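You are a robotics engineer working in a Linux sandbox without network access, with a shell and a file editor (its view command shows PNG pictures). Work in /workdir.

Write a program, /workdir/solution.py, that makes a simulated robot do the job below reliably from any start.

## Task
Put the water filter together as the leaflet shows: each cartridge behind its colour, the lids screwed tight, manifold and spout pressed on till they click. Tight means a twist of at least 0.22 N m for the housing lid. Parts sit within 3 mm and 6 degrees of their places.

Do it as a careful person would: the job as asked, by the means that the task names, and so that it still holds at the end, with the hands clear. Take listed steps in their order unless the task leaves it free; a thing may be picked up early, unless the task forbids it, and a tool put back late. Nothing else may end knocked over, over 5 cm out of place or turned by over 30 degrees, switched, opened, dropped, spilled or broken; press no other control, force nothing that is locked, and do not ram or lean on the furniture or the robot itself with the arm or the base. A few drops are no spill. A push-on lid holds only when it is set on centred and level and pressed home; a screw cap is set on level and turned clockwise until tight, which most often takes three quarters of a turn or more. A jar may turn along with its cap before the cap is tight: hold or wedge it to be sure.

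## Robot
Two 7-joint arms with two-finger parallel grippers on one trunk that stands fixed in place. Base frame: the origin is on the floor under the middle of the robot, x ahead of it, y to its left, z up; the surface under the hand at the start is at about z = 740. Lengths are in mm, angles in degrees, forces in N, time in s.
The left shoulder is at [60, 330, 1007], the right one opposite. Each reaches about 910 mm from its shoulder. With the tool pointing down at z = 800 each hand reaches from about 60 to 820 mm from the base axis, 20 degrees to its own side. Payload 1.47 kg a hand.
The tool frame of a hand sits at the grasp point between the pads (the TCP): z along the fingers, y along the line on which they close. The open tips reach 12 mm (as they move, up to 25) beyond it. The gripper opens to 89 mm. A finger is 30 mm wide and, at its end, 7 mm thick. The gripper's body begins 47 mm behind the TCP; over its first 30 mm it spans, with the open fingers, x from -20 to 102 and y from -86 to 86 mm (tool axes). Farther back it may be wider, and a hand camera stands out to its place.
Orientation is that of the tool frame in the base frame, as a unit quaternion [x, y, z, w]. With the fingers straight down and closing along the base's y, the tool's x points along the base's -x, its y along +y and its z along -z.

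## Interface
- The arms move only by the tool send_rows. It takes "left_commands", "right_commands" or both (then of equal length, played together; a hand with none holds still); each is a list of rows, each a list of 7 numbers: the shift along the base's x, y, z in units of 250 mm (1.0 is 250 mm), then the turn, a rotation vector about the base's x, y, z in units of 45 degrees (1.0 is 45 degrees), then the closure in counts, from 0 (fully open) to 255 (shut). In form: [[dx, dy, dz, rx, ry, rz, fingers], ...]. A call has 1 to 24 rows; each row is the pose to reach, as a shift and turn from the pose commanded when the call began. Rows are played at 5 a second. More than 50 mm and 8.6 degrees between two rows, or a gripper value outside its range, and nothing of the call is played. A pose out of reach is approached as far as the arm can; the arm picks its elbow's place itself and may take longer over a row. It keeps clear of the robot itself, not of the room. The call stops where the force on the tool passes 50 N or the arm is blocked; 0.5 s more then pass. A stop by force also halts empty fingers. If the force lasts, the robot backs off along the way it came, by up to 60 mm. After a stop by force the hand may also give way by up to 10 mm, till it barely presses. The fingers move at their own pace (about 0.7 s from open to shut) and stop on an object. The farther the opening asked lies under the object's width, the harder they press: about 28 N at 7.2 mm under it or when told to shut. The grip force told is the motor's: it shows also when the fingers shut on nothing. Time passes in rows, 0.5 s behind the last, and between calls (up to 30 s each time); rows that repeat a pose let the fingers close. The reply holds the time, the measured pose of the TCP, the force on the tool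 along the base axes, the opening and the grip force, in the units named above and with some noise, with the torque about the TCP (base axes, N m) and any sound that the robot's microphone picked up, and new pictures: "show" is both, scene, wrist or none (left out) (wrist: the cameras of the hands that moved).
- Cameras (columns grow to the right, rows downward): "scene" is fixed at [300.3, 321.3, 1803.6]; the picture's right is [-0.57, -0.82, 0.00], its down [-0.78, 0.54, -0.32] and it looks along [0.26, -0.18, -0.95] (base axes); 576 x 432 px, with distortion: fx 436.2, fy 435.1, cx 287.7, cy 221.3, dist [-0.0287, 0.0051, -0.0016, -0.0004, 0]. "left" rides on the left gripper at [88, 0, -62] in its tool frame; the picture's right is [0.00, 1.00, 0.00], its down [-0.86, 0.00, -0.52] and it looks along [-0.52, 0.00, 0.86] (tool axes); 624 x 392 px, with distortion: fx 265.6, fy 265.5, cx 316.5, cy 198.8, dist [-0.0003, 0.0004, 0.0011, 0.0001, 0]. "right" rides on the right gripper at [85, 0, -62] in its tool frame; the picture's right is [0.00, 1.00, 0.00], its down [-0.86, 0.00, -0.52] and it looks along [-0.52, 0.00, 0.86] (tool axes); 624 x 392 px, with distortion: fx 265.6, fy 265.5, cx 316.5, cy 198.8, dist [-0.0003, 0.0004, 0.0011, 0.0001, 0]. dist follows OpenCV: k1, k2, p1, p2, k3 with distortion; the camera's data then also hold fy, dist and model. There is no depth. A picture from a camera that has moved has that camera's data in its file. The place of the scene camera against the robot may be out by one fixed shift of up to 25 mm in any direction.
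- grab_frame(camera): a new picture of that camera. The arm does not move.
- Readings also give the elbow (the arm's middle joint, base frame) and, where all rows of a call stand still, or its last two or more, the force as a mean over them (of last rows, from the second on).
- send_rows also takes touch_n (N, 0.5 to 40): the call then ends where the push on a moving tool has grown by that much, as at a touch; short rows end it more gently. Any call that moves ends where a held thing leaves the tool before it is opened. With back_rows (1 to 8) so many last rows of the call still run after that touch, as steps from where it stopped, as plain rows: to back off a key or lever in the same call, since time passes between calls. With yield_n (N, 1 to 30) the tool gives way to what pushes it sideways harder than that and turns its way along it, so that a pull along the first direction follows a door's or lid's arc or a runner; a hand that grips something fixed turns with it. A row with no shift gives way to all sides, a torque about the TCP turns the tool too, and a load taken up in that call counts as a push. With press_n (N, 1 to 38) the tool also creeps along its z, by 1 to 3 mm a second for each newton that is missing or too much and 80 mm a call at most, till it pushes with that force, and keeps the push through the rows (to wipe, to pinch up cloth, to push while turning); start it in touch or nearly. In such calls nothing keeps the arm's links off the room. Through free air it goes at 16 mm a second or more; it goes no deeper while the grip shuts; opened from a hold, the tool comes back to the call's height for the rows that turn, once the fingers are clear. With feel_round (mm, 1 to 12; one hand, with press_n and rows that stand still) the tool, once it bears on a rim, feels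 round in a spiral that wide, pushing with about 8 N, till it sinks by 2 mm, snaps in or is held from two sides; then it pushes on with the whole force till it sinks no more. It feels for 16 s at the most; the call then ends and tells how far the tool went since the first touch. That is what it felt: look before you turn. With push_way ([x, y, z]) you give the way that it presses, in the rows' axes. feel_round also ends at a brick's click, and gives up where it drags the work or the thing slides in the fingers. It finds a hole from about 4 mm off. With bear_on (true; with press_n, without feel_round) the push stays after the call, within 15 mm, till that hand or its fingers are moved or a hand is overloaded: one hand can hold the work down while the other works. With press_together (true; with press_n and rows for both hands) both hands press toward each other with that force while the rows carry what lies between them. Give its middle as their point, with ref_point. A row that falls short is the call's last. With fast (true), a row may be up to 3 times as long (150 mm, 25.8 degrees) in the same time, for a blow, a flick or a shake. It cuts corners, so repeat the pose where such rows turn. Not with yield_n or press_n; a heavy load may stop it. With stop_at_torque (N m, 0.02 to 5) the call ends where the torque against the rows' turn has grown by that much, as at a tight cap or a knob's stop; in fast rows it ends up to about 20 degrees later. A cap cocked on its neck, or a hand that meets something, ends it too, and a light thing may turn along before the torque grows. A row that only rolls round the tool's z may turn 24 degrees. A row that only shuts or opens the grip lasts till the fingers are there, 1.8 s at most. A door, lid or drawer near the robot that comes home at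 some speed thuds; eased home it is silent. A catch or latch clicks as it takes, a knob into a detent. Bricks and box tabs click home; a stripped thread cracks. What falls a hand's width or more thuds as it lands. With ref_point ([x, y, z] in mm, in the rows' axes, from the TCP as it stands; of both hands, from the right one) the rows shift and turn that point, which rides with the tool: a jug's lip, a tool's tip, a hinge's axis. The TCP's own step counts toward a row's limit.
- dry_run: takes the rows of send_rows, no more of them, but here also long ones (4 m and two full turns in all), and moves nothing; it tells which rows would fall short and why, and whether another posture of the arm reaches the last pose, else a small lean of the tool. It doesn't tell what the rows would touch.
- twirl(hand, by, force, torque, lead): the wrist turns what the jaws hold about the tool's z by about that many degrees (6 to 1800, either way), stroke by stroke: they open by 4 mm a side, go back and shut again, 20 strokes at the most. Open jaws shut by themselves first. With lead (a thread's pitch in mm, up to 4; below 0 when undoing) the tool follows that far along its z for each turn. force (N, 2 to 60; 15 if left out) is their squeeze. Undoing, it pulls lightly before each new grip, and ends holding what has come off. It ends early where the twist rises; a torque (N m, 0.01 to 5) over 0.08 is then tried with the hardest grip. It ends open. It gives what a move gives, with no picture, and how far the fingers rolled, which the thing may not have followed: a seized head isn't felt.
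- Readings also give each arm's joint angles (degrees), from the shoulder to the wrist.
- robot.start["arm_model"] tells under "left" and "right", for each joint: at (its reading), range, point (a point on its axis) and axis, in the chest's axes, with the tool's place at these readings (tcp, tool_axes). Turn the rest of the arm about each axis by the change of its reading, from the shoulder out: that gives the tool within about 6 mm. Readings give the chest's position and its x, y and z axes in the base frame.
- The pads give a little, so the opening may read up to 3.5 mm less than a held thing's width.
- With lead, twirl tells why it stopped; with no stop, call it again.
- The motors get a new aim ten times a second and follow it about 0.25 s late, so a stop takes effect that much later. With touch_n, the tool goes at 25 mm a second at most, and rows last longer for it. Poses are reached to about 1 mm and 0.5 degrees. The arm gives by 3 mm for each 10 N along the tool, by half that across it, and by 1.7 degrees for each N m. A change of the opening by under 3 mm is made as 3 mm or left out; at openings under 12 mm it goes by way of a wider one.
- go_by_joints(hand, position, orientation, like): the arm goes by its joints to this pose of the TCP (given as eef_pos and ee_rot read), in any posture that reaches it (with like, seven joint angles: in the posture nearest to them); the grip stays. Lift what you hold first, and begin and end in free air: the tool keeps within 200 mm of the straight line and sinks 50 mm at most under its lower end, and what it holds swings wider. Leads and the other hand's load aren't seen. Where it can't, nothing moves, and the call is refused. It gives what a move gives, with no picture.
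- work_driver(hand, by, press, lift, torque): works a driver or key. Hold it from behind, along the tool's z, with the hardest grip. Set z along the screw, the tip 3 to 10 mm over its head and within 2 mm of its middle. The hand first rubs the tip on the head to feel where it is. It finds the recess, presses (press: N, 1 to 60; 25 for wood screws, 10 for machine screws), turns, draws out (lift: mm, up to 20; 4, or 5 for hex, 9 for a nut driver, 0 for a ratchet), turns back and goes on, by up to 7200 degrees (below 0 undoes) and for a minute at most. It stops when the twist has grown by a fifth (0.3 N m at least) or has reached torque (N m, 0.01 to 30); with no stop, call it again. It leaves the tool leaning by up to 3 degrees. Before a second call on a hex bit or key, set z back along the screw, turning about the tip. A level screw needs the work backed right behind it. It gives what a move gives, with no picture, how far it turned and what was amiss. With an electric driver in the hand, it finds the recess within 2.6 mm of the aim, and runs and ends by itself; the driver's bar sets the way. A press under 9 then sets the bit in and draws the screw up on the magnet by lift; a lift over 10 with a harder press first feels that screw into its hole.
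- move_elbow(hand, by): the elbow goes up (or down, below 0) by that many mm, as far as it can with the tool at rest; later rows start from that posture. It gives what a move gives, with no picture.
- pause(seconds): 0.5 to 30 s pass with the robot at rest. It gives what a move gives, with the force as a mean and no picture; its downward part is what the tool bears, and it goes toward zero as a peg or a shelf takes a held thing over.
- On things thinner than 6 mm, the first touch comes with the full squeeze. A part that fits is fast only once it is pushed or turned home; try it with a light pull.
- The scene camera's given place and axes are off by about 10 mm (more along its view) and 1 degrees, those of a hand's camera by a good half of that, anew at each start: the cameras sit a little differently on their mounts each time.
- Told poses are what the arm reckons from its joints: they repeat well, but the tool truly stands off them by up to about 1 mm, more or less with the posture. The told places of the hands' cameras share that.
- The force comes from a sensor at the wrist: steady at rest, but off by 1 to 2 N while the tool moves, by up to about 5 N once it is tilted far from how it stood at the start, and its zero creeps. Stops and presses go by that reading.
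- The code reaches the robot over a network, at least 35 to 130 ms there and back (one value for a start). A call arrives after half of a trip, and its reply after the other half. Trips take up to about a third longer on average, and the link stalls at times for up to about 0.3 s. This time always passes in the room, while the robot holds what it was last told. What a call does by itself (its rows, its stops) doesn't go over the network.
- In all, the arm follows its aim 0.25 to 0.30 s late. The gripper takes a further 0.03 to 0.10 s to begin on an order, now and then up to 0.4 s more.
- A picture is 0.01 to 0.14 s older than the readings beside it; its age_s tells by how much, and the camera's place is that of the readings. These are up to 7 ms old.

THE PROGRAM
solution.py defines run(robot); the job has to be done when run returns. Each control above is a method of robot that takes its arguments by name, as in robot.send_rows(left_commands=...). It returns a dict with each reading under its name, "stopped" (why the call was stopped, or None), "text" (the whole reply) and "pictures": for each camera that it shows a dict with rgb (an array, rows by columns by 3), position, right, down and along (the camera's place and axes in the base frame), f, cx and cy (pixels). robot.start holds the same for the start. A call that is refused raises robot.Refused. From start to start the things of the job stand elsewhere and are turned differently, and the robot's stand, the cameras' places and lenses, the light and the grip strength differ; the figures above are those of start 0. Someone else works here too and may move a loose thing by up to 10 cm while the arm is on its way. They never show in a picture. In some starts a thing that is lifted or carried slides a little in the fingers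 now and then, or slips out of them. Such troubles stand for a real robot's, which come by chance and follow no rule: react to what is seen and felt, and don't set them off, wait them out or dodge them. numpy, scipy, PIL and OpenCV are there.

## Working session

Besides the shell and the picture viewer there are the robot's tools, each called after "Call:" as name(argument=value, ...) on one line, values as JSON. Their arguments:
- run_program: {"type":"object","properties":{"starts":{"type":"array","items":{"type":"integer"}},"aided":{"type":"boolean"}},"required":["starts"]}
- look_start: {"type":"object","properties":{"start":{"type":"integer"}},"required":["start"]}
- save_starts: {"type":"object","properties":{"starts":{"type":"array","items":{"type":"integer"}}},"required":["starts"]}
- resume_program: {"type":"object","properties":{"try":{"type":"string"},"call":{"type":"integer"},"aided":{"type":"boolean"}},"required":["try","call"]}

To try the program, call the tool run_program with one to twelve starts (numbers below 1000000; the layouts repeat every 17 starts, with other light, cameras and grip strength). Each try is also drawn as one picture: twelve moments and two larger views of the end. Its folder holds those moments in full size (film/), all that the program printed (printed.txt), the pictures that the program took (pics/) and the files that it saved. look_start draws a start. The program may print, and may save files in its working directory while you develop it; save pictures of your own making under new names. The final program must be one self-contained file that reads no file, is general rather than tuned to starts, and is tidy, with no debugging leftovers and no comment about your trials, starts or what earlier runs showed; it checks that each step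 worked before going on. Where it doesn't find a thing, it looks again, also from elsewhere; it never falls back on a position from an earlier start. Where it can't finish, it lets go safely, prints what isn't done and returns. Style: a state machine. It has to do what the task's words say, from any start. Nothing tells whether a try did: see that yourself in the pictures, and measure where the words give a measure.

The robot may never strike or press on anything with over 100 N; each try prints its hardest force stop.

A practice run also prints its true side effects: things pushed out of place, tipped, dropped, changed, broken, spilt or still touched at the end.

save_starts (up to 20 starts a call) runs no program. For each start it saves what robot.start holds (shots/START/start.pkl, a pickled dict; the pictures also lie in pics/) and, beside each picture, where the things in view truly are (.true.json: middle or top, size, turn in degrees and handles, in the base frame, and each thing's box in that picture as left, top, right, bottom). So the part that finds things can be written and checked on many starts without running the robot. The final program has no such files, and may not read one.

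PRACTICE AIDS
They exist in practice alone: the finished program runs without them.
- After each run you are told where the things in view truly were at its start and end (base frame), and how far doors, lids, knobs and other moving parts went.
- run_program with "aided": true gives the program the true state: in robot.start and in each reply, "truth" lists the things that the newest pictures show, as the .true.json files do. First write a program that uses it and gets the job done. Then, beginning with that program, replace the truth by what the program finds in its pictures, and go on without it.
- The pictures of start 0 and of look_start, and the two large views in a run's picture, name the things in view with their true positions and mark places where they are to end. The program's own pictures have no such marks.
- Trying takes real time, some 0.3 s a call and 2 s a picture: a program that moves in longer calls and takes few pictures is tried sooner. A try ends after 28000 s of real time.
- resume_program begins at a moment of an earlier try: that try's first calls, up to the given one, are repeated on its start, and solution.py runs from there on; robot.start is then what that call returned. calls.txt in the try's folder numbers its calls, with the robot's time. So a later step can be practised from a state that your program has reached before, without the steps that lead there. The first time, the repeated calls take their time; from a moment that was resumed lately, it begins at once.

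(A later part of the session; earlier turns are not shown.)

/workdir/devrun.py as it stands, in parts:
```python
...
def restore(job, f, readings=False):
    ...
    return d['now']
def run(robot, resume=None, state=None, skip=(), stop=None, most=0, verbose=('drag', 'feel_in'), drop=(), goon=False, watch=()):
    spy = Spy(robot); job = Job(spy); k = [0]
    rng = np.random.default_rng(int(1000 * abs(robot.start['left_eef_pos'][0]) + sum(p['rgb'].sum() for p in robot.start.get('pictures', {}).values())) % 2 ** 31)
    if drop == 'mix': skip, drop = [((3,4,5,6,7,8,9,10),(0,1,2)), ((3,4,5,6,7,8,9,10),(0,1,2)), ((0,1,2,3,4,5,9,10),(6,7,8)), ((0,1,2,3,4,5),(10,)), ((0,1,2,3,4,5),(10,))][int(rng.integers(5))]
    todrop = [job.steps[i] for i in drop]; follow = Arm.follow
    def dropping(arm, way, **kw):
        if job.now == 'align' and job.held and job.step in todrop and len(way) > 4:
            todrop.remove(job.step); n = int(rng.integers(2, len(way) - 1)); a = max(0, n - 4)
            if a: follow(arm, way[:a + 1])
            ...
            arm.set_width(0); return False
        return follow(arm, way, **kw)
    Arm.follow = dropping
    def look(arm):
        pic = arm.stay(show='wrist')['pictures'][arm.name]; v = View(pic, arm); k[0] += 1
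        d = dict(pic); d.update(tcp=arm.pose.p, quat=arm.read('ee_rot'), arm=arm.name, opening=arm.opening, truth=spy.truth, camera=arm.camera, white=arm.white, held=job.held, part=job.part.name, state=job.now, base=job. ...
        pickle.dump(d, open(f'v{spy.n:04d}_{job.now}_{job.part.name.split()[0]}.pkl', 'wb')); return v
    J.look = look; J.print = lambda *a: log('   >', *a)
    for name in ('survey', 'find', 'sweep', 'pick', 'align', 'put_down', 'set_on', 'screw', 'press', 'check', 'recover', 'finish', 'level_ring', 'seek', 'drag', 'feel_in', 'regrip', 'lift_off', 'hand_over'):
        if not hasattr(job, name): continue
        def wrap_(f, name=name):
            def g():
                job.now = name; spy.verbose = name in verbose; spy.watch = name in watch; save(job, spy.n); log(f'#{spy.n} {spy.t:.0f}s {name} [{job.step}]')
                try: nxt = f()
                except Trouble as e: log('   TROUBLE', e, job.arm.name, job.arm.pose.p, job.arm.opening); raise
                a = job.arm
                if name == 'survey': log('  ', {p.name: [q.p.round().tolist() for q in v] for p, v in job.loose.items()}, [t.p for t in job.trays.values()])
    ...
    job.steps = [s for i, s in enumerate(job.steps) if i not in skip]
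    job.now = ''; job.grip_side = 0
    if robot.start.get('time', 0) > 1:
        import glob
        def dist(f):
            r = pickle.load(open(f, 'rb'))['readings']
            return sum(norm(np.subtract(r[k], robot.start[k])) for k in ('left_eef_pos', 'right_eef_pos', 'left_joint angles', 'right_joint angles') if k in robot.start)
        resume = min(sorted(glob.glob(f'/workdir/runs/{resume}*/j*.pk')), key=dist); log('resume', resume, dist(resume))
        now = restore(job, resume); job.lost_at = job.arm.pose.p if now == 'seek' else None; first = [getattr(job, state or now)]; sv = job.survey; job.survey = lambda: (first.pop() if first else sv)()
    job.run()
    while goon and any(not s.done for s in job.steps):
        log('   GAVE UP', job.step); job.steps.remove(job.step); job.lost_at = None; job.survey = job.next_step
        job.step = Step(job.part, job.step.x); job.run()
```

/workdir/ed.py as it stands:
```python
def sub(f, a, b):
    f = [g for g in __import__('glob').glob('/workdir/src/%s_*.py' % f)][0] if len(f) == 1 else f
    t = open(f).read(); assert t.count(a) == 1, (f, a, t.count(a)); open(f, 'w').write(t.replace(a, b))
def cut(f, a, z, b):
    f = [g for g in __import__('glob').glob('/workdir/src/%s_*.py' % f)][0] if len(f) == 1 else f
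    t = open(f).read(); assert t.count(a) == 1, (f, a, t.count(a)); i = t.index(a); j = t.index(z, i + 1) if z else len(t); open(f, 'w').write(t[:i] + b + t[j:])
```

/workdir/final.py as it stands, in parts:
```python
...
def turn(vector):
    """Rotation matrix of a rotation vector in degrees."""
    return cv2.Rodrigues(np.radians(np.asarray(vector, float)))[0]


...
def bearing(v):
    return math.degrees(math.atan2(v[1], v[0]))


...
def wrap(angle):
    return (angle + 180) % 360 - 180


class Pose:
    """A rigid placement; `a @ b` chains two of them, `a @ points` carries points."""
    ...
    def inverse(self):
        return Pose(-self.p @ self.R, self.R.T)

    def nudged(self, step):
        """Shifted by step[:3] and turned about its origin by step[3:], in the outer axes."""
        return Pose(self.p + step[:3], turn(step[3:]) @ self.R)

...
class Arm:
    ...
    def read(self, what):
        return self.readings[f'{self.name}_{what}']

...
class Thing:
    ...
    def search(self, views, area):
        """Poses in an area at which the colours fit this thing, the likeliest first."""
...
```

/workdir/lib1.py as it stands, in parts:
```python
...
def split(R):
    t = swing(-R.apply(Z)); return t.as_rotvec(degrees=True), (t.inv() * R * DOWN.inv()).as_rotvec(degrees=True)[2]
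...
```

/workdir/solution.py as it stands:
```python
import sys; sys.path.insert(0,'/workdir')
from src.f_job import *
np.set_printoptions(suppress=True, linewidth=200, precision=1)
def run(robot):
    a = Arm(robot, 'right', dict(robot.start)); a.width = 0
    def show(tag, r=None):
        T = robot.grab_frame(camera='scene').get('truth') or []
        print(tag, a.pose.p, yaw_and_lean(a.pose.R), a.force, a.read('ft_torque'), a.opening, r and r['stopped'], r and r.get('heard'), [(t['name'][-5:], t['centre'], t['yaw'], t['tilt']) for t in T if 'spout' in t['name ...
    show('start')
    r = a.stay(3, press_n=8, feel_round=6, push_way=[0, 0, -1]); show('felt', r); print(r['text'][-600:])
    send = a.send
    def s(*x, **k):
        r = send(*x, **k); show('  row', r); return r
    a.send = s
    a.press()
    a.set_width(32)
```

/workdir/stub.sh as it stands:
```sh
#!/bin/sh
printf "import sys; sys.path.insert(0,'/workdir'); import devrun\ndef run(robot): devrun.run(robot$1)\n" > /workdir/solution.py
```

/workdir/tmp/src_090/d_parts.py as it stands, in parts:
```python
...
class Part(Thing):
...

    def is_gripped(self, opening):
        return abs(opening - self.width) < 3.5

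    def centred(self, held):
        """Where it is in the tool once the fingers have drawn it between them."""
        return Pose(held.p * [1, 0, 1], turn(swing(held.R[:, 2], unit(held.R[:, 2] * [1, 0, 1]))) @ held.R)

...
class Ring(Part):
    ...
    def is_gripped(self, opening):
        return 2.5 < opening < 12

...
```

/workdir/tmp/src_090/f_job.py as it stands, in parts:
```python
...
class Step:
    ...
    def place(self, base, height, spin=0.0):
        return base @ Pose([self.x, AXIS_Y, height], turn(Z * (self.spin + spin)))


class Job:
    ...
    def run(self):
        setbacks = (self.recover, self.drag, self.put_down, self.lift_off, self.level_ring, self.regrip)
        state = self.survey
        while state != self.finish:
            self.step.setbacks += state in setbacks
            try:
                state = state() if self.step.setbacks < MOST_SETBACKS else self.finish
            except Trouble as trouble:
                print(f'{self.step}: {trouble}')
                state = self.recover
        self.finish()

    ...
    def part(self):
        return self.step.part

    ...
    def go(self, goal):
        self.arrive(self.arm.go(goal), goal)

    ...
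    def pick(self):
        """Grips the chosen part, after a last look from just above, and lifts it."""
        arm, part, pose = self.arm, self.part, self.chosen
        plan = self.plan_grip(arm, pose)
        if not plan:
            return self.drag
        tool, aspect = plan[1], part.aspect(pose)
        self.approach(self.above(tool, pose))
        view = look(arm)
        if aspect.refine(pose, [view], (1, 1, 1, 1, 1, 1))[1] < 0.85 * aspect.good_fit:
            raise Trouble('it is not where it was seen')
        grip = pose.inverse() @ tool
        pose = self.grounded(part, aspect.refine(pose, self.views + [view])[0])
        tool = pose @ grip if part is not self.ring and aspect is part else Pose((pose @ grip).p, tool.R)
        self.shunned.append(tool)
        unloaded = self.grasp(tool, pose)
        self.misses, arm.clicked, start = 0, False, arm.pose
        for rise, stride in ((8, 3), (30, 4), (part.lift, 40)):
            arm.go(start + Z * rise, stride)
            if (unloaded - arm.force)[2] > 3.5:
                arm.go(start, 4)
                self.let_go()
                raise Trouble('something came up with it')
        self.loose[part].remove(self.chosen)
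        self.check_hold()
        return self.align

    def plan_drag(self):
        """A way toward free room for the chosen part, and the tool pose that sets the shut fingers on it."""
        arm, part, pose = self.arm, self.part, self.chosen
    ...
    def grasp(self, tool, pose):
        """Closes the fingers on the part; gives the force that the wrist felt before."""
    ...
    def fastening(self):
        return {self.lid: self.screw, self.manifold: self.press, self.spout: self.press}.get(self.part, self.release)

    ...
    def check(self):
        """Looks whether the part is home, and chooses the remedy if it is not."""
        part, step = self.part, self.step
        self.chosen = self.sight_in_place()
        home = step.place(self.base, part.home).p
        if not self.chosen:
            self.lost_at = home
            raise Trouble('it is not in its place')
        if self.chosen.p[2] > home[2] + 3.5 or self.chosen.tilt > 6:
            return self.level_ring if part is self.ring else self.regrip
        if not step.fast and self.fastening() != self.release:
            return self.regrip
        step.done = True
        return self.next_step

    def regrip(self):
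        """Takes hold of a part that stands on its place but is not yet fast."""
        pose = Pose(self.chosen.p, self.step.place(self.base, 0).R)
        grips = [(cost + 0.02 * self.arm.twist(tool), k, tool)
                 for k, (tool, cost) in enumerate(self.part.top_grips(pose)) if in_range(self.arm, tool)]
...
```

```bash
cd /workdir && python - <<'E'
from ed import sub
sub('src/d_parts.py', """    def is_gripped(self, opening):
        return 6.5 < opening < 21
""", """    def is_gripped(self, opening):
        return 6.5 < opening < 21

    def landings(self, home):
        return [pose @ Pose(R=turn(Z * yaw)) for pose in super().landings(home) for yaw in range(-24, 25, 6)]
""")
sub('src/f_job.py', """        step.done = True
        return self.next_step

    def regrip(self):
        \"\"\"Takes hold of a part that stands on its place but is not yet fast.\"\"\"
        pose = Pose(self.chosen.p, self.step.place(self.base, 0).R)
""", """        if part is self.spout and abs(self.turn_to_go()) > 2.5:
            return self.swivel
        step.done = True
        return self.next_step

    def turn_to_go(self):
        \"\"\"The turn about the upright that the part in its place still lacks.\"\"\"
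        return wrap(bearing(self.step.place(self.base, 0).R[:, 0]) - bearing(self.chosen.R[:, 0]))

    def grip_in_place(self):
        pose = Pose(self.chosen.p, turn(Z * (0 if self.part.round else bearing(self.chosen.R[:, 0]))))
""")
sub('src/f_job.py', """        self.grasp(tool, pose)
        return self.lift_off if self.fastening() == self.release else self.fastening()
""", """        self.grasp(tool, pose)

    def regrip(self):
        \"\"\"Takes hold of a part that stands on its place but is not yet fast.\"\"\"
        self.grip_in_place()
        return self.lift_off if self.fastening() == self.release else self.fastening()

    def swivel(self):
        \"\"\"Turns the spout in its socket till it faces the way that the leaflet shows.\"\"\"
        self.grip_in_place()
        axis = Pose(self.arm.pose @ self.held.p)
        self.arm.go(axis @ Pose(R=turn(Z * self.turn_to_go())) @ axis.inverse() @ self.arm.pose, stop_at_torque=0.4)
        return self.release
""")
sub('src/f_job.py', "self.level_ring, self.regrip)", "self.level_ring, self.regrip, self.swivel)")
sub('devrun.py', "'lift_off', 'hand_over'):", "'lift_off', 'hand_over', 'swivel'):")
sub('devrun.py', "goon=False, watch=()):", "goon=False, watch=(), fast=False):")
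sub('devrun.py', "now = restore(job, resume);", "now = restore(job, resume); job.step.fast = fast;")
E
grep -n "def grip_in_place" -A28 src/f_job.py
./stub.sh ", resume='091_start127', state='check', fast=True, verbose=('swivel',)"
```

```text
834:    def grip_in_place(self):
835-        pose = Pose(self.chosen.p, turn(Z * (0 if self.part.round else bearing(self.chosen.R[:, 0]))))
836-        grips = [(cost + 0.02 * self.arm.twist(tool), k, tool)
837-                 for k, (tool, cost) in enumerate(self.part.top_grips(pose)) if in_range(self.arm, tool)]
838-        if not grips:
839-            raise Trouble('there is no way to grip it')
840-        tool = min(grips)[2]
841-        self.approach(self.above(tool, pose))
842-        self.grasp(tool, pose)
843-
844-    def regrip(self):
845-        """Takes hold of a part that stands on its place but is not yet fast."""
846-        self.grip_in_place()
847-        return self.lift_off if self.fastening() == self.release else self.fastening()
848-
849-    def swivel(self):
850-        """Turns the spout in its socket till it faces the way that the leaflet shows."""
851-        self.grip_in_place()
852-        axis = Pose(self.arm.pose @ self.held.p)
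853-        self.arm.go(axis @ Pose(R=turn(Z * self.turn_to_go())) @ axis.inverse() @ self.arm.pose, stop_at_torque=0.4)
854-        return self.release
855-
856-    def level_ring(self):
857-        """Levers a ring that hangs on the neck level by pressing its high side down and outward."""
858-        arm, ring = self.arm, self.chosen
859-        axis = self.step.place(self.base, NECK_TOP).p
860-        high = bearing(-ring.R[:, 2]) if ring.tilt > 6 else bearing(axis - ring.p)
861-        tools = [Pose(axis + Z * tip_length(41), attitude(high + angle)) for angle in (90, -90)]
862-        tool = min(tools, key=lambda tool: abs(arm.twist(tool) - 120))
```

Call:
resume_program(try="090_start127", call=513, aided=true)

```text
start 127: the program ran to its end; ended at 1051 s after 5 calls; force stops 0; side effects: none; picture: runs/093_start127/film.png
truly, at the start (base frame, mm): water filter base middle [631.0, 99.0, 817.0], turned -94.0 degrees; sediment cartridge middle [730.0, 445.0, 796.0], turned 35.0 degrees; sealing ring middle [845.0, 398.0, 751.0], turned 77.0 degrees; carbon cartridge middle [745.0, 327.0, 796.0], turned -90.0 degrees; sealing ring middle [829.0, 500.0, 754.0], turned -73.0 degrees; mineral cartridge middle [700.0, 640.0, 790.0], turned -36.0 degrees; sealing ring middle [717.0, 516.0, 754.0], turned 79.0 degrees; housing lid middle [588.0, -132.0, 772.0], turned -86.0 degrees; housing lid middle [594.0, -215.0, 772.0], turned -86.0 degrees; housing lid middle [599.0, -297.0, 772.0], turned -86.0 degrees; pipe manifold middle [683.0, -209.0, 767.0], turned -86.0 degrees; swivel spout middle [758.0, -200.0, 795.0], turned -176.0 degrees
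truly, at the end (base frame, mm): water filter base middle [630.0, 99.0, 817.0], turned -95.0 degrees; sealing ring middle [647.0, 203.0, 837.0], turned 30.0 degrees; housing lid middle [648.0, 203.0, 866.0], turned 59.0 degrees; housing lid middle [641.0, 118.0, 866.0], turned -18.0 degrees; housing lid middle [634.0, 34.0, 866.0], turned 112.0 degrees; pipe manifold middle [638.0, 88.0, 902.0], turned -95.0 degrees; swivel spout middle [595.0, -26.0, 959.0], turned -90.0 degrees
```

```bash
cd /workdir && cut -c1-260 runs/093_start127/log.txt
```

```text
resume /workdir/runs/091_start127/j0480_find.pk 102.51260414540648
#0 0s check [spout]
   q 0.48 off [1.4 1.2 1.9] err [-8.1  0.1  0.9] tilt 0.6/0 high 322
   yaw 2.4 base -95.5 [('water filter base', -95.0, [630.0, 99.0, 817.0]), ('pipe manifold', -95.0, [638.0, 88.0, 902.0]), ('swivel spout', -90.0, [595.0, -26.0, 959.0])]
#4 1048s finish [spout]
   > The water filter is put together.
```

```bash
cd /workdir && python - <<'E'
from ed import sub
sub('devrun.py', "watch=(), fast=False):", "watch=(), fast=False, shift=None):")
sub('devrun.py', "job.step.fast = fast;", "job.step.fast = fast; job.bases = {a: b.nudged(np.array(shift or [0.] * 6)) for a, b in job.bases.items()};")
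E
./stub.sh ", resume='091_start127', state='check', fast=True, verbose=('swivel',), shift=[7,0,0,0,0,1.5]"
```

```text
(no output)
```

Call:
resume_program(try="090_start127", call=513, aided=true)

```text
start 127: the program ran to its end; ended at 1287 s after 137 calls; force stops 0; side effects: none; picture: runs/094_start127/film.png
truly, at the start (base frame, mm): water filter base middle [631.0, 99.0, 817.0], turned -94.0 degrees; sediment cartridge middle [730.0, 445.0, 796.0], turned 35.0 degrees; sealing ring middle [845.0, 398.0, 751.0], turned 77.0 degrees; carbon cartridge middle [745.0, 327.0, 796.0], turned -90.0 degrees; sealing ring middle [829.0, 500.0, 754.0], turned -73.0 degrees; mineral cartridge middle [700.0, 640.0, 790.0], turned -36.0 degrees; sealing ring middle [717.0, 516.0, 754.0], turned 79.0 degrees; housing lid middle [588.0, -132.0, 772.0], turned -86.0 degrees; housing lid middle [594.0, -215.0, 772.0], turned -86.0 degrees; housing lid middle [599.0, -297.0, 772.0], turned -86.0 degrees; pipe manifold middle [683.0, -209.0, 767.0], turned -86.0 degrees; swivel spout middle [758.0, -200.0, 795.0], turned -176.0 degrees
truly, at the end (base frame, mm): water filter base middle [630.0, 99.0, 817.0], turned -95.0 degrees; sealing ring middle [647.0, 202.0, 837.0], turned 30.0 degrees; housing lid middle [648.0, 203.0, 866.0], turned 59.0 degrees; housing lid middle [641.0, 118.0, 866.0], turned -18.0 degrees; housing lid middle [634.0, 33.0, 866.0], turned 112.0 degrees; pipe manifold middle [639.0, 88.0, 902.0], turned -95.0 degrees; swivel spout middle [596.0, -26.0, 959.0], turned -90.0 degrees
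```

```bash
cd /workdir && cut -c1-260 runs/094_start127/log.txt
```

```text
resume /workdir/runs/091_start127/j0480_find.pk 102.51260414540648
#0 0s check [spout]
   q 0.56 off [-0.3 -0.7  1.4] err [3.5 9.4 0.6] tilt 0.4/0 high 54
   yaw -13.1 base -95.1 [('water filter base', -95.0, [630.0, 99.0, 817.0]), ('pipe manifold', -95.0, [638.0, 88.0, 902.0]), ('swivel spout', -90.0, [595.0, -26.0, 959.0])]
#4 1048s swivel [spout]
       5 [629.7, -34.8, 1046.9] [-0.8, 0.4, -0.2] 88.8 [24.8, 40.2, 5.6, 46.6, -3.8, 93.5, 17.6] yaw -168.7 [-0.4  0.1  0. ] [-0.08, -0.16, 0.01] 
       6 [630.3, -26.9, 1044.7] [-0.9, 0.5, -0.1] 88.8 [27.5, 42.3, 1.2, 43.3, -0.9, 94.7, 46.7] yaw 161.6 [-0.2  0.3  0. ] [-0.1, -0.18, 0.0] 
       7 [630.2, -27.1, 1044.6] [-0.8, 0.2, -0.1] 88.8 [27.4, 41.1, 1.3, 45.5, -0.8, 93.2, 46.7] yaw 161.6 [ 0.1 -0.1  0. ] [-0.06, -0.16, 0.0] 
       8 [630.2, -27.0, 1044.5] [-0.6, 0.4, -0.1] 32.1 [27.4, 41.0, 1.3, 45.6, -0.8, 93.2, 46.7] yaw 161.6 [ 0.1 -0.1  0. ] [-0.09, -0.14, 0.0] 
       9 [629.9, -25.9, 1045.7] [-0.4, 0.3, 0.0] 32.1 [27.4, 41.1, 1.4, 45.3, -0.9, 93.4, 46.3] yaw 162.2 [ 0.2 -0.1  0. ] [-0.07, -0.09, 0.0] 
       10 [630.4, -26.9, 1044.8] [-0.5, 0.5, 0.1] 32.1 [27.7, 42.0, 1.1, 43.8, -1.3, 94.5, 46.8] yaw 161.6 [-0.6 -0.   0. ] [-0.09, -0.11, 0.01] 
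       11 [630.2, -26.9, 1044.5] [-0.7, 0.3, -0.3] 32.1 [27.4, 41.0, 1.3, 45.7, -0.8, 93.2, 46.7] yaw 161.6 [ 0.1 -0.1  0. ] [-0.08, -0.14, 0.0] 
       12 [629.5, -26.9, 981.2] [-0.8, 0.2, 0.1] 32.1 [27.2, 36.9, 1.3, 62.9, -0.8, 80.1, 46.8] yaw 161.6 [ 0.1 -0.1  0. ] [-0.05, -0.15, 0.01] 
       13 [630.1, -27.9, 980.3] [-4.2, -3.3, 0.2] 11.1 [26.7, 36.4, 1.6, 64.0, -0.3, 79.1, 45.9] yaw 162.1 [ 0.8 -0.1  0. ] [0.39, -0.38, 0.26] 
       14 [629.7, -27.4, 980.2] [-4.2, -1.7, 0.2] 9.9 [25.7, 37.2, 3.6, 62.7, -1.7, 80.3, 34.1] yaw 174.7 [ 0.4  0.2 -0. ] [0.16, -0.3, -0.03] 
       15 [629.2, -27.5, 980.2] [-0.7, 0.3, -0.1] 31.5 [25.7, 36.8, 3.6, 63.3, -1.7, 79.9, 34.1] yaw 174.7 [ 0.5  0.1 -0. ] [-0.06, -0.14, 0.0] 
       16 [630.1, -27.2, 1009.7] [-0.8, 0.4, -0.3] 31.5 [26.0, 38.1, 3.5, 56.3, -2.2, 85.6, 33.8] yaw 175.2 [ 0. -0.  0.] [-0.07, -0.14, 0.0] 
#16 1069s check [spout]
   q 0.64 off [ 1.  -1.2  0.8] err [ 0.9 -0.7 -0.7] tilt 1.4/0 high 351
   yaw 4.5 base -95.2 [('water filter base', -95.0, [630.0, 99.0, 817.0]), ('pipe manifold', -95.0, [639.0, 88.0, 902.0]), ('swivel spout', -90.0, [596.0, -26.0, 959.0])]
#21 1079s swivel [spout]
       22 [630.6, -31.7, 1045.9] [-0.8, 0.1, -0.4] 88.8 [25.0, 41.1, 5.4, 45.3, -3.3, 93.9, 15.1] yaw -166.2 [ 0.2  0.3 -0. ] [-0.05, -0.16, 0.01] 
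       23 [630.7, -27.7, 1044.4] [-0.7, 0.4, -0.1] 88.8 [26.3, 41.7, 3.3, 44.4, -1.9, 94.0, 29.4] yaw 179.2 [ 0.2  0.3 -0. ] [-0.08, -0.14, 0.01] 
       24 [631.8, -26.9, 1044.4] [-0.9, 0.4, -0.2] 88.8 [26.6, 42.0, 3.1, 43.9, -2.3, 94.2, 29.5] yaw 179.2 [-0.2 -0.1  0. ] [-0.07, -0.17, 0.01] 
       25 [631.8, -27.0, 1044.3] [-1.0, 0.1, 0.0] 32.1 [26.6, 42.0, 3.1, 43.9, -2.3, 94.1, 29.5] yaw 179.2 [-0.2 -0.1  0. ] [-0.04, -0.18, 0.01] 
       26 [630.9, -27.7, 1044.3] [-1.1, 0.3, -0.2] 32.1 [26.5, 41.5, 3.2, 44.9, -2.3, 93.7, 29.1] yaw 179.7 [-0.2 -0.1  0. ] [-0.05, -0.19, 0.01] 
       27 [630.8, -27.4, 1044.2] [-1.1, 0.5, 0.2] 32.1 [26.2, 40.5, 3.4, 46.6, -1.8, 92.5, 29.5] yaw 179.2 [ 0.5 -0.1  0. ] [-0.07, -0.19, 0.01] 
       28 [631.7, -27.2, 980.2] [-0.9, 0.3, -0.3] 32.1 [25.9, 37.7, 3.3, 61.9, -2.1, 80.6, 29.4] yaw 179.5 [ 0.   0.1 -0. ] [-0.07, -0.16, 0.01] 
       29 [631.8, -27.4, 980.5] [-0.8, 0.2, 1.2] 9.9 [25.9, 37.6, 3.3, 61.9, -2.1, 80.6, 29.4] yaw 179.5 [ 0. -0.  0.] [-0.11, -0.2, 0.01] 
       30 [631.8, -27.6, 980.6] [-0.8, -0.6, 2.3] 9.9 [26.1, 37.5, 2.8, 62.1, -1.4, 80.4, 33.0] yaw 175.6 [ 0.3  0.1 -0. ] [0.1, -0.16, 0.19] 
       31 [630.9, -26.6, 979.6] [-1.1, 0.4, -0.1] 31.5 [26.6, 37.9, 2.5, 61.4, -1.8, 81.0, 33.8] yaw 175.1 [-0.3  0.1  0. ] [-0.08, -0.19, 0.01] 
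       32 [630.9, -26.9, 1010.4] [-1.2, 0.2, 0.2] 31.5 [26.7, 39.0, 2.5, 54.6, -1.8, 86.7, 33.7] yaw 175.1 [-0.3  0.1  0. ] [-0.05, -0.2, 0.01] 
#32 1097s check [spout]
   q 0.65 off [ 1.4 -1.   0.1] err [ 1.8 -0.7 -1. ] tilt 0.7/0 high 353
   yaw 4.6 base -95.3 [('water filter base', -95.0, [630.0, 99.0, 817.0]), ('pipe manifold', -95.0, [639.0, 88.0, 902.0]), ('swivel spout', -90.0, [596.0, -26.0, 959.0])]
#37 1106s swivel [spout]
       38 [631.2, -31.1, 1046.0] [-0.5, -0.2, 0.5] 88.8 [25.6, 41.4, 4.7, 44.7, -3.5, 94.2, 15.4] yaw -166.4 [-0.5  0.1  0. ] [0.01, -0.13, 0.01] 
       39 [631.2, -27.7, 1044.1] [-1.1, 0.3, 0.0] 88.8 [26.8, 41.3, 2.7, 45.2, -2.0, 93.5, 29.4] yaw 179.2 [-0.2 -0.2  0. ] [-0.06, -0.19, 0.01] 
       40 [631.5, -26.2, 1043.0] [-0.8, 0.3, 0.3] 88.8 [26.6, 41.8, 2.9, 44.6, -1.6, 93.7, 29.4] yaw 179.2 [ 0.2  0.1 -0. ] [-0.06, -0.15, 0.0] 
       41 [631.5, -26.2, 1043.1] [-0.9, 0.2, 0.0] 32.1 [26.6, 41.8, 2.8, 44.6, -1.6, 93.7, 29.4] yaw 179.2 [ 0.2  0.1 -0. ] [-0.05, -0.17, 0.01] 
       42 [631.5, -27.3, 1044.1] [-1.1, 0.8, 0.4] 32.1 [26.8, 41.6, 2.7, 44.7, -2.0, 93.6, 29.3] yaw 179.3 [-0.1 -0.1  0. ] [-0.11, -0.19, 0.01] 
       43 [631.5, -28.8, 1043.7] [-0.8, 0.0, -0.1] 32.1 [26.4, 41.4, 2.8, 45.2, -1.6, 93.5, 29.2] yaw 179.2 [ 0.2  0.1 -0. ] [-0.03, -0.15, 0.02] 
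       44 [631.3, -25.8, 1042.8] [-0.8, 0.2, 0.0] 32.1 [26.9, 41.8, 2.7, 44.6, -2.0, 93.7, 29.5] yaw 179.3 [-0.2 -0.1  0. ] [-0.05, -0.15, 0.0] 
       45 [631.4, -27.7, 1043.1] [-0.9, 0.4, 0.1] 32.1 [26.8, 41.4, 2.7, 45.2, -2.0, 93.4, 29.4] yaw 179.3 [-0.2 -0.1  0. ] [-0.07, -0.16, 0.01] 
       46 [631.4, -27.1, 979.8] [-0.8, 0.5, 0.1] 32.1 [26.1, 37.8, 2.9, 61.6, -1.5, 80.8, 29.4] yaw 179.3 [ 0.1  0.3 -0. ] [-0.09, -0.16, 0.01] 
       47 [631.5, -27.4, 980.6] [-0.5, -0.8, 1.6] 9.9 [26.1, 37.8, 2.9, 61.6, -1.6, 80.8, 29.4] yaw 179.3 [ 0.1  0.2 -0. ] [-0.08, -0.17, 0.0] 
       48 [631.7, -27.7, 980.7] [-0.2, -0.8, 2.2] 9.9 [26.3, 37.6, 2.3, 61.9, -0.9, 80.6, 33.2] yaw 175.1 [ 0.5  0.2 -0. ] [0.05, -0.12, 0.19] 
       49 [631.0, -26.9, 979.6] [-1.0, -0.1, -0.2] 31.5 [26.4, 37.5, 2.2, 62.2, -0.9, 80.4, 33.8] yaw 174.6 [ 0.5  0.3 -0. ] [-0.01, -0.19, 0.0] 
       50 [631.0, -27.1, 1009.7] [-0.8, 0.5, 0.3] 31.5 [26.5, 38.4, 2.2, 55.8, -0.9, 85.8, 33.7] yaw 174.6 [ 0.5  0.2 -0. ] [-0.08, -0.15, 0.0] 
#50 1126s check [spout]
   q 0.61 off [-0.4 -0.9  1. ] err [ 1.4 -0.1  0.8] tilt 1.0/0 high 187
   yaw 3.8 base -95.3 [('water filter base', -95.0, [630.0, 99.0, 817.0]), ('pipe manifold', -95.0, [639.0, 88.0, 902.0]), ('swivel spout', -90.0, [596.0, -26.0, 959.0])]
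#55 1136s swivel [spout]
       56 [629.9, -31.2, 1046.5] [-1.0, 0.3, 0.2] 88.5 [25.8, 40.9, 4.4, 45.4, -3.1, 93.9, 15.8] yaw -167.0 [-0.4  0.1  0. ] [-0.05, -0.18, 0.01] 
       57 [629.6, -27.4, 1044.7] [-1.2, 0.2, 0.2] 88.5 [27.0, 41.7, 2.3, 44.3, -1.7, 94.4, 29.9] yaw 178.7 [-0.3  0.2  0. ] [-0.06, -0.22, 0.01] 
       58 [629.7, -27.4, 1044.4] [-0.9, 0.3, -0.1] 88.5 [26.9, 40.6, 2.3, 46.4, -1.5, 92.9, 30.4] yaw 178.2 [-0.  -0.2  0. ] [-0.07, -0.17, 0.01] 
       59 [629.7, -27.3, 1044.4] [-1.1, 0.3, 0.0] 32.4 [26.9, 40.6, 2.3, 46.4, -1.6, 92.9, 30.3] yaw 178.3 [-0.  -0.2  0. ] [-0.06, -0.21, 0.01] 
       60 [629.7, -27.3, 1044.4] [-0.8, 0.5, -0.2] 32.4 [26.9, 40.6, 2.4, 46.4, -1.6, 92.9, 29.9] yaw 178.7 [-0.  -0.2  0. ] [-0.08, -0.15, 0.02] 
       61 [629.6, -27.1, 981.0] [-1.0, 0.5, 0.3] 32.4 [26.3, 37.1, 2.5, 62.7, -1.1, 80.2, 30.3] yaw 178.3 [ 0.5  0.2 -0. ] [-0.1, -0.18, 0.01] 
       62 [629.7, -27.5, 980.9] [0.6, -1.1, 0.4] 9.9 [26.4, 37.0, 2.4, 62.8, -1.2, 80.2, 30.4] yaw 178.2 [ 0.3  0.1 -0. ] [-0.16, -0.2, -0.01] 
       63 [629.6, -27.6, 980.9] [0.8, -2.4, 0.3] 9.9 [26.6, 36.9, 2.0, 63.0, -0.8, 80.1, 33.3] yaw 175.0 [ 0.5  0.2 -0. ] [0.03, -0.11, 0.2] 
       64 [629.0, -26.6, 981.0] [-0.7, 0.3, 0.0] 31.5 [26.7, 36.8, 1.9, 63.1, -0.7, 80.0, 33.9] yaw 174.5 [ 0.3  0.1 -0. ] [-0.07, -0.14, 0.0] 
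       65 [629.3, -26.7, 1009.1] [-0.7, 0.4, 0.1] 31.5 [26.8, 37.9, 1.9, 56.7, -0.7, 85.4, 33.9] yaw 174.5 [ 0.3  0.1 -0. ] [-0.08, -0.13, 0.01] 
#65 1154s check [spout]
   q 0.58 off [ 0.7 -0.6  0.1] err [ 3.1  8.7 -0.6] tilt 0.4/0 high 79
   yaw -12.3 base -95.3 [('water filter base', -95.0, [630.0, 99.0, 817.0]), ('pipe manifold', -95.0, [639.0, 88.0, 902.0]), ('swivel spout', -90.0, [596.0, -26.0, 959.0])]
#70 1164s swivel [spout]
       71 [630.3, -34.7, 1045.8] [-0.5, 0.4, 0.0] 88.8 [25.2, 39.6, 4.2, 47.9, -2.3, 92.4, 16.5] yaw -168.2 [ 0.5 -0.1  0. ] [-0.07, -0.11, 0.01] 
       72 [630.8, -27.1, 1043.0] [-0.9, 0.6, 0.4] 88.8 [27.9, 40.5, -0.1, 46.8, 0.3, 92.3, 45.4] yaw 162.4 [ 0.3 -0.2  0. ] [-0.11, -0.16, 0.01] 
       73 [630.9, -26.9, 1042.9] [-0.6, 0.4, 0.2] 88.8 [28.2, 41.4, -0.3, 45.1, -0.2, 93.5, 45.5] yaw 162.5 [-0.4 -0.1  0. ] [-0.08, -0.12, 0.01] 
       74 [630.9, -27.0, 1043.1] [-0.7, 0.3, 0.1] 32.1 [28.2, 41.4, -0.3, 45.1, -0.2, 93.5, 45.5] yaw 162.5 [-0.2 -0.1  0. ] [-0.07, -0.13, 0.0] 
       75 [630.6, -26.8, 1043.2] [-0.5, 0.3, 0.3] 32.1 [28.0, 41.6, -0.1, 44.7, 0.2, 93.8, 45.5] yaw 162.5 [ 0.   0.2 -0. ] [-0.05, -0.12, 0.01] 
       76 [630.2, -27.1, 980.0] [-1.0, 0.5, 0.3] 32.1 [26.2, 37.4, 3.0, 62.3, -1.7, 80.4, 46.8] yaw 162.1 [ 0.   0.1 -0. ] [-0.1, -0.18, 0.01] 
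       77 [630.4, -28.2, 980.2] [-4.6, -3.9, 0.3] 11.7 [25.8, 36.6, 3.1, 63.7, -1.3, 79.3, 46.1] yaw 162.4 [ 0.8 -0.1  0. ] [0.36, -0.29, 0.17] 
       78 [630.7, -27.7, 980.4] [-3.6, -1.8, 0.0] 9.9 [24.9, 36.8, 4.9, 63.3, -2.7, 79.6, 35.0] yaw 174.3 [ 0.3 -0.2  0. ] [0.04, -0.37, -0.01] 
       79 [631.0, -27.0, 980.2] [-0.7, 0.5, 0.0] 32.1 [25.0, 37.6, 4.9, 62.0, -2.9, 80.6, 35.1] yaw 174.3 [ 0.1  0.1 -0. ] [-0.09, -0.14, 0.01] 
       80 [630.3, -27.2, 1008.8] [-0.9, 0.5, 0.3] 32.1 [25.2, 38.4, 4.9, 56.0, -2.9, 85.8, 35.0] yaw 174.3 [ 0.1  0.1 -0. ] [-0.09, -0.17, 0.02] 
#80 1183s check [spout]
   q 0.53 off [ 0.1 -1.2  0.6] err [ 1.8 -0.7  0.2] tilt 0.9/0 high 226
   yaw 4.5 base -95.2 [('water filter base', -95.0, [630.0, 99.0, 817.0]), ('pipe manifold', -95.0, [639.0, 88.0, 902.0]), ('swivel spout', -90.0, [596.0, -26.0, 959.0])]
#85 1193s swivel [spout]
       86 [630.6, -31.3, 1046.6] [-0.7, 0.5, -0.2] 88.8 [25.9, 40.9, 3.4, 45.4, -2.0, 93.8, 14.6] yaw -166.2 [ 0.2  0.1 -0. ] [-0.09, -0.15, 0.01] 
       87 [630.7, -27.1, 1044.3] [-0.7, 0.4, 0.0] 88.8 [27.2, 41.5, 1.3, 44.9, -0.6, 93.7, 29.0] yaw 179.2 [ 0.3  0.1 -0. ] [-0.09, -0.13, 0.02] 
       88 [629.9, -27.8, 1044.3] [-0.5, 0.4, 0.1] 88.8 [27.5, 40.8, 1.2, 46.0, -1.0, 93.1, 29.1] yaw 179.2 [-0.1 -0.2  0. ] [-0.08, -0.1, 0.01] 
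       89 [630.0, -27.7, 1044.1] [-0.7, 0.5, 0.2] 31.5 [27.5, 40.8, 1.2, 46.0, -1.0, 93.1, 29.1] yaw 179.2 [-0.1 -0.2  0. ] [-0.1, -0.14, 0.01] 
       90 [629.9, -27.7, 1044.1] [-0.6, 0.2, 0.3] 31.5 [27.5, 40.8, 1.2, 46.0, -1.0, 93.1, 29.1] yaw 179.2 [-0.1 -0.2  0. ] [-0.05, -0.13, 0.0] 
       91 [630.8, -28.2, 979.7] [-0.5, 0.5, 0.1] 31.5 [26.9, 37.4, 1.4, 62.3, -0.6, 80.5, 28.9] yaw 179.2 [ 0.2  0.3 -0. ] [-0.08, -0.11, 0.02] 
       92 [630.7, -27.7, 980.0] [-0.4, 2.0, 0.9] 9.9 [27.0, 37.4, 1.4, 62.2, -0.6, 80.5, 28.9] yaw 179.2 [ 0.2  0.2 -0. ] [-0.07, -0.14, 0.02] 
       93 [630.7, -27.6, 980.3] [-1.9, -0.1, 0.8] 9.9 [27.3, 37.6, 0.8, 61.7, -0.1, 80.9, 32.6] yaw 175.3 [ 0.2  0.4 -0. ] [0.26, -0.15, 0.2] 
       94 [630.8, -27.6, 980.2] [-0.8, 0.3, 0.2] 31.5 [27.3, 37.6, 0.7, 61.7, 0.0, 80.9, 33.1] yaw 174.8 [ 0.2  0.4 -0. ] [-0.06, -0.16, 0.01] 
       95 [630.8, -28.1, 1008.4] [-0.5, 0.6, -0.8] 31.5 [27.3, 38.6, 0.8, 55.5, -0.1, 86.2, 33.1] yaw 174.8 [ 0.1  0.6 -0. ] [-0.1, -0.11, 0.02] 
#95 1211s check [spout]
   q 0.6 off [ 1.3 -1.3  0.3] err [ 2.1 -1.1 -0.9] tilt 0.9/0 high 329
   yaw 4.9 base -95.3 [('water filter base', -95.0, [630.0, 99.0, 817.0]), ('pipe manifold', -95.0, [639.0, 88.0, 902.0]), ('swivel spout', -90.0, [596.0, -26.0, 959.0])]
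#100 1220s swivel [spout]
       101 [631.7, -31.6, 1046.5] [-0.5, 0.6, 0.6] 88.8 [26.0, 40.9, 3.1, 45.5, -1.7, 93.5, 14.4] yaw -166.2 [ 0.3  0.  -0. ] [-0.11, -0.11, 0.0] 
       102 [631.7, -27.4, 1044.4] [-0.6, 0.6, 0.1] 88.8 [27.3, 41.6, 1.0, 44.6, -0.3, 93.7, 28.6] yaw 179.4 [ 0.3  0.1 -0. ] [-0.1, -0.14, 0.01] 
       103 [631.8, -28.0, 1043.7] [-0.5, 0.3, 0.7] 88.8 [27.5, 41.1, 0.8, 45.7, -0.7, 93.1, 28.7] yaw 179.4 [-0.  -0.2  0. ] [-0.07, -0.12, 0.01] 
       104 [631.9, -27.9, 1043.5] [-0.6, 0.5, 0.5] 32.1 [27.5, 41.2, 0.9, 45.6, -0.7, 93.1, 28.3] yaw 179.8 [-0.  -0.2  0. ] [-0.09, -0.13, 0.01] 
       105 [632.0, -27.9, 1043.9] [-0.7, 0.7, 0.3] 31.5 [27.6, 42.3, 0.8, 43.4, -0.7, 94.6, 28.8] yaw 179.3 [-0.3  0.2  0. ] [-0.12, -0.14, 0.01] 
       106 [630.9, -26.9, 1043.7] [-0.5, 0.2, 0.0] 31.5 [27.6, 41.1, 0.9, 45.7, -0.7, 93.1, 28.4] yaw 179.9 [-0.  -0.2  0. ] [-0.06, -0.1, 0.01] 
       107 [631.6, -28.0, 1043.3] [-0.6, 0.7, 0.1] 31.5 [27.3, 41.3, 1.0, 45.3, -0.3, 93.3, 28.7] yaw 179.3 [ 0.5  0.1 -0. ] [-0.12, -0.12, 0.0] 
       108 [631.7, -27.9, 1043.7] [-0.6, 0.4, 0.0] 32.1 [27.6, 42.3, 0.9, 43.4, -0.8, 94.6, 28.3] yaw 179.8 [-0.3  0.2  0. ] [-0.09, -0.14, 0.01] 
       109 [631.8, -28.0, 979.6] [-0.4, 0.7, 0.8] 31.5 [27.3, 37.4, 1.0, 62.3, -0.7, 80.2, 28.4] yaw 179.8 [-0.1 -0.1  0. ] [-0.12, -0.1, 0.02] 
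       110 [631.8, -27.7, 980.3] [-0.5, 1.5, 1.9] 9.9 [27.3, 37.4, 0.9, 62.3, -0.6, 80.2, 28.8] yaw 179.3 [ 0.1 -0.2  0. ] [-0.04, -0.15, 0.01] 
       111 [631.9, -28.0, 980.4] [-0.6, 0.4, 2.7] 9.9 [27.5, 37.2, 0.3, 62.5, 0.1, 80.0, 32.9] yaw 174.8 [ 0.3 -0.1  0. ] [0.09, -0.08, 0.19] 
       112 [631.8, -27.9, 979.3] [-0.6, 0.5, 0.4] 31.5 [27.8, 37.1, 0.2, 62.9, -0.3, 79.6, 33.1] yaw 174.8 [-0.  -0.3  0. ] [-0.1, -0.12, 0.01] 
       113 [631.9, -27.8, 1008.4] [-0.6, 0.8, 0.3] 31.5 [27.8, 38.0, 0.2, 56.6, -0.3, 85.0, 33.1] yaw 174.8 [-0.  -0.3  0. ] [-0.15, -0.12, 0.01] 
#113 1241s check [spout]
   q 0.62 off [-0.3 -0.7  1. ] err [ 1.3 -0.3  0.5] tilt 0.3/0 high 183
   yaw 3.8 base -95.3 [('water filter base', -95.0, [630.0, 99.0, 817.0]), ('pipe manifold', -95.0, [639.0, 88.0, 902.0]), ('swivel spout', -90.0, [596.0, -26.0, 959.0])]
#118 1252s swivel [spout]
       119 [629.1, -31.4, 1046.4] [-0.8, 0.5, 0.3] 88.8 [26.2, 40.5, 3.3, 46.2, -2.1, 93.6, 15.3] yaw -166.8 [-0.1  0.2  0. ] [-0.1, -0.16, 0.01] 
       120 [629.5, -27.3, 1044.8] [-0.8, 0.5, 0.5] 88.8 [27.5, 41.5, 1.1, 44.6, -0.7, 94.1, 29.8] yaw 178.5 [-0.1  0.3  0. ] [-0.11, -0.15, 0.02] 
       121 [630.1, -26.8, 1044.5] [-0.7, 0.5, 0.1] 88.8 [27.7, 40.6, 1.0, 46.4, -1.0, 92.7, 29.9] yaw 178.5 [-0.2 -0.5  0. ] [-0.1, -0.15, 0.01] 
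       122 [630.0, -26.6, 1044.6] [-0.6, 0.4, 0.4] 32.1 [27.7, 40.5, 1.0, 46.4, -1.0, 92.7, 29.9] yaw 178.5 [-0.1 -0.5  0. ] [-0.09, -0.12, 0.02] 
       123 [629.3, -27.0, 1044.3] [-0.4, 0.6, 0.4] 32.1 [27.5, 41.4, 1.2, 44.9, -0.7, 94.0, 29.8] yaw 178.5 [-0.1  0.3  0. ] [-0.11, -0.11, 0.03] 
       124 [630.0, -27.6, 1043.9] [-0.6, 0.6, 0.5] 32.1 [27.3, 40.4, 1.3, 46.7, -0.7, 92.7, 29.2] yaw 179.0 [ 0.2 -0.1  0. ] [-0.13, -0.12, 0.02] 
       125 [629.3, -27.0, 1045.2] [-0.8, 0.4, 0.4] 32.1 [27.4, 40.4, 1.2, 46.5, -0.6, 92.8, 29.8] yaw 178.5 [ 0.3 -0.1  0. ] [-0.09, -0.15, 0.02] 
       126 [629.8, -27.3, 1044.1] [-0.5, 0.7, 0.3] 32.1 [27.7, 41.6, 1.0, 44.6, -1.1, 94.0, 29.9] yaw 178.5 [-0.5  0.   0. ] [-0.14, -0.11, 0.02] 
       127 [630.1, -26.4, 981.0] [-0.5, 0.7, 0.4] 32.1 [27.3, 37.5, 1.2, 61.9, -0.7, 80.8, 29.9] yaw 178.5 [ 0.   0.2 -0. ] [-0.14, -0.11, 0.02] 
       128 [630.0, -27.3, 980.9] [-1.4, -1.9, 0.4] 9.9 [27.2, 37.4, 1.2, 62.0, -0.7, 80.8, 29.8] yaw 178.5 [ 0.   0.2 -0. ] [-0.1, -0.1, 0.02] 
       129 [630.0, -27.4, 980.9] [0.9, -1.7, 0.2] 9.9 [27.4, 37.1, 0.7, 62.5, -0.1, 80.4, 33.0] yaw 175.0 [ 0.2  0.2 -0. ] [0.18, 0.01, 0.24] 
       130 [629.6, -26.8, 981.2] [-0.7, 0.6, 0.5] 32.1 [27.5, 37.0, 0.7, 62.7, -0.2, 80.2, 33.4] yaw 174.7 [ 0.2  0.1 -0. ] [-0.13, -0.14, 0.01] 
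       131 [630.1, -26.7, 1009.5] [-0.5, 0.6, 0.6] 32.1 [27.5, 38.1, 0.7, 56.3, -0.2, 85.6, 33.4] yaw 174.7 [ 0.2  0.1 -0. ] [-0.12, -0.1, 0.01] 
#131 1272s check [spout]
   q 0.54 off [ 1.1 -1.2  0.2] err [ 2.6  3.  -0.9] tilt 1.0/0 high 29
   yaw -2.5 base -95.2 [('water filter base', -95.0, [630.0, 99.0, 817.0]), ('pipe manifold', -95.0, [639.0, 88.0, 902.0]), ('swivel spout', -90.0, [596.0, -26.0, 959.0])]
#136 1283s finish [spout]
   > The water filter is put together.
```

```bash
cd /workdir && cp tmp/src_090/*.py src/ && python - <<'E'
import glob,re
for f in sorted(glob.glob('runs/0[4-9]*/log.txt')):
    L=open(f).read().split('\n')
    for i,l in enumerate(L):
        if 'feel_in [' in l:
            before=[x for x in L[max(0,i-3):i] if 'foot' in x]
            seg=[]
            for x in L[i+1:i+14]:
                if x.startswith('#'): nxt=x; break
                seg.append(x)
            felt=[re.search(r"first touch': (\[[^]]*\])",x) for x in seg if 'felt' in x]
            after=[x for x in seg if 'foot' in x]
            try: dt=int(nxt.split()[1][:-1])-int(l.split()[1][:-1])
            except: dt=None
            print(f.split('/')[1], before[-1].strip() if before else '', '|', felt[0].group(1) if felt and felt[0] else '', '|', after[-1].strip() if after else '', dt)
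E
for d in runs/062_* runs/090_*; do python - $d <<'E'
import sys
T=[(float(l.split()[1]),l.split()[3]) for l in open(sys.argv[1]+'/calls.txt')]
print(sys.argv[1], [round(b[0]-a[0],1) for a,b in zip(T[-28:],T[-27:]) if b[0]-a[0]>2.5])
E
done
```

```text
052_start21 foot [ 0.3 -0.3 13.6] | [-3.5, 2.0, -11.8] | foot [-0.1  0.2  1.7] 8
054_start30 foot [ 0.  -0.4 10.9] | [0.5, -0.7, -9.8] | foot [-0.1 -1.1  0.7] 4
054_start31 foot [-0.7 -0.4 11.2] | [-0.4, 0.0, -10.4] | foot [ 0.2 -1.   0.7] 4
054_start32 foot [-0.4 -0.3 10.5] | [-0.9, -0.3, -9.7] | foot [-1.3 -0.3  0.8] 4
054_start33 foot [ 0.1 -0.8 20.5] | [-6.0, 0.6, -12.5] | foot [-0.  -0.1  7.9] 11
054_start36 foot [-0.5 -0.7 10.1] | [-0.5, 0.6, -9.4] | foot [-1.4 -0.4  0.6] 3
054_start38 foot [-0.5 -0.6 10.6] | [0.0, -0.5, -9.9] | foot [-1.4 -0.4  1. ] 4
054_start44 foot [ 0.  -0.3  9.5] | [-0.3, -0.8, -0.3] | foot [ 1.3  0.1 -0.1] 18
054_start45 foot [ 0.2 -0.3 10.9] | [-0.8, 0.0, -9.8] | foot [-0.4 -0.3  0.9] 3
060_start46 foot [-0.1 -0.1 10.5] | [-0.3, -0.8, -9.8] | foot [-0.2 -0.6  0.8] 3
060_start48 foot [ 0.2 -0.3 10.5] | [-0.8, -1.4, -10.0] | foot [-0.5 -1.1  0.6] 4
060_start50 foot [ 0.2  0.  14.2] | [-5.3, 1.1, -5.6] | foot [-0.1  0.   8.6] 10
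060_start54 foot [ 0.6  0.2 11.1] | [0.2, -1.1, -10.0] | foot [-0.4 -0.6  0.7] 3
060_start56 foot [-0.4 -0.4 10.4] | [-0.4, -0.1, -9.5] | foot [-0.6 -0.5  0.9] 3
060_start57 foot [-0.5  0.2  9.9] | [-2.2, -2.6, -0.6] | foot [-0.9  0.1  0.3] 18
083_start85 foot [ 0.9  0.  14. ] | [-0.6, -3.3, -12.4] | foot [ 0.5 -1.2  2.5] 7
083_start88 foot [ 0.7  0.2 14.8] | [2.7, -1.2, -7.2] | foot [ 3.1 -0.8  7.5] 12
087_start112 foot [-0.6 -0.4 12.9] | [-0.9, -2.2, -11.4] | foot [-1.3 -1.9  1.7] 3
087_start83 foot [ 0.3 -0.3 14.2] | [-0.4, -1.6, -11.7] | foot [-0.1 -1.5  2.6] 4
088_start118 foot [-0.3  0.6 10.6] | [0.2, 0.4, -9.5] | foot [-0.2  0.7  0.4] 2
091_start127 foot [-0.2  0.2 10.9] | [-0.7, -1.2, -10.0] | foot [-1.  -0.6  1.1] 4
runs/062_start100 [4.8, 4.1, 3.1, 5.2, 3.9]
runs/062_start101 [5.0, 4.6, 5.1, 3.7]
runs/062_start102 [5.0, 4.3, 3.8, 5.2, 3.8]
runs/062_start103 [5.1, 4.3, 3.4, 5.2, 3.4]
runs/062_start104 [5.1, 4.5, 5.0, 4.3]
runs/062_start105 [2.6, 4.9, 4.6, 5.3, 3.9]
runs/062_start106 [5.1, 4.5, 5.1, 3.4]
runs/062_start107 [5.1, 4.4, 3.5, 5.4, 4.0]
runs/062_start108 [4.7, 4.1, 6.3, 5.2, 3.8]
runs/062_start109 [5.1, 4.9, 5.1, 3.4]
runs/062_start110 [5.3, 4.4, 3.9, 5.5, 3.8]
runs/062_start111 [5.1, 3.9, 9.0, 5.2, 3.5]
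runs/090_start121 [5.1, 4.4, 5.1, 3.5]
runs/090_start122 [5.0, 4.2, 8.2, 5.1, 4.0]
runs/090_start123 [5.2, 4.4, 3.6, 5.1, 3.3]
runs/090_start124 [5.0, 4.4, 5.8, 4.0]
runs/090_start125 [5.1, 4.3, 4.2, 5.1, 3.7]
runs/090_start126 [5.2, 4.4, 5.2, 3.4]
runs/090_start127 [3.9, 4.9, 4.3, 17.7, 5.2, 3.5]
runs/090_start128 [5.1, 4.2, 3.4, 5.2, 3.6]
runs/090_start129 [5.1, 4.4, 5.2, 3.8]
runs/090_start130 [5.2, 4.6, 5.1, 3.4]
runs/090_start131 [5.1, 4.9, 5.2, 3.8]
runs/090_start132 [4.2, 5.3, 4.6, 5.3, 3.5]
```

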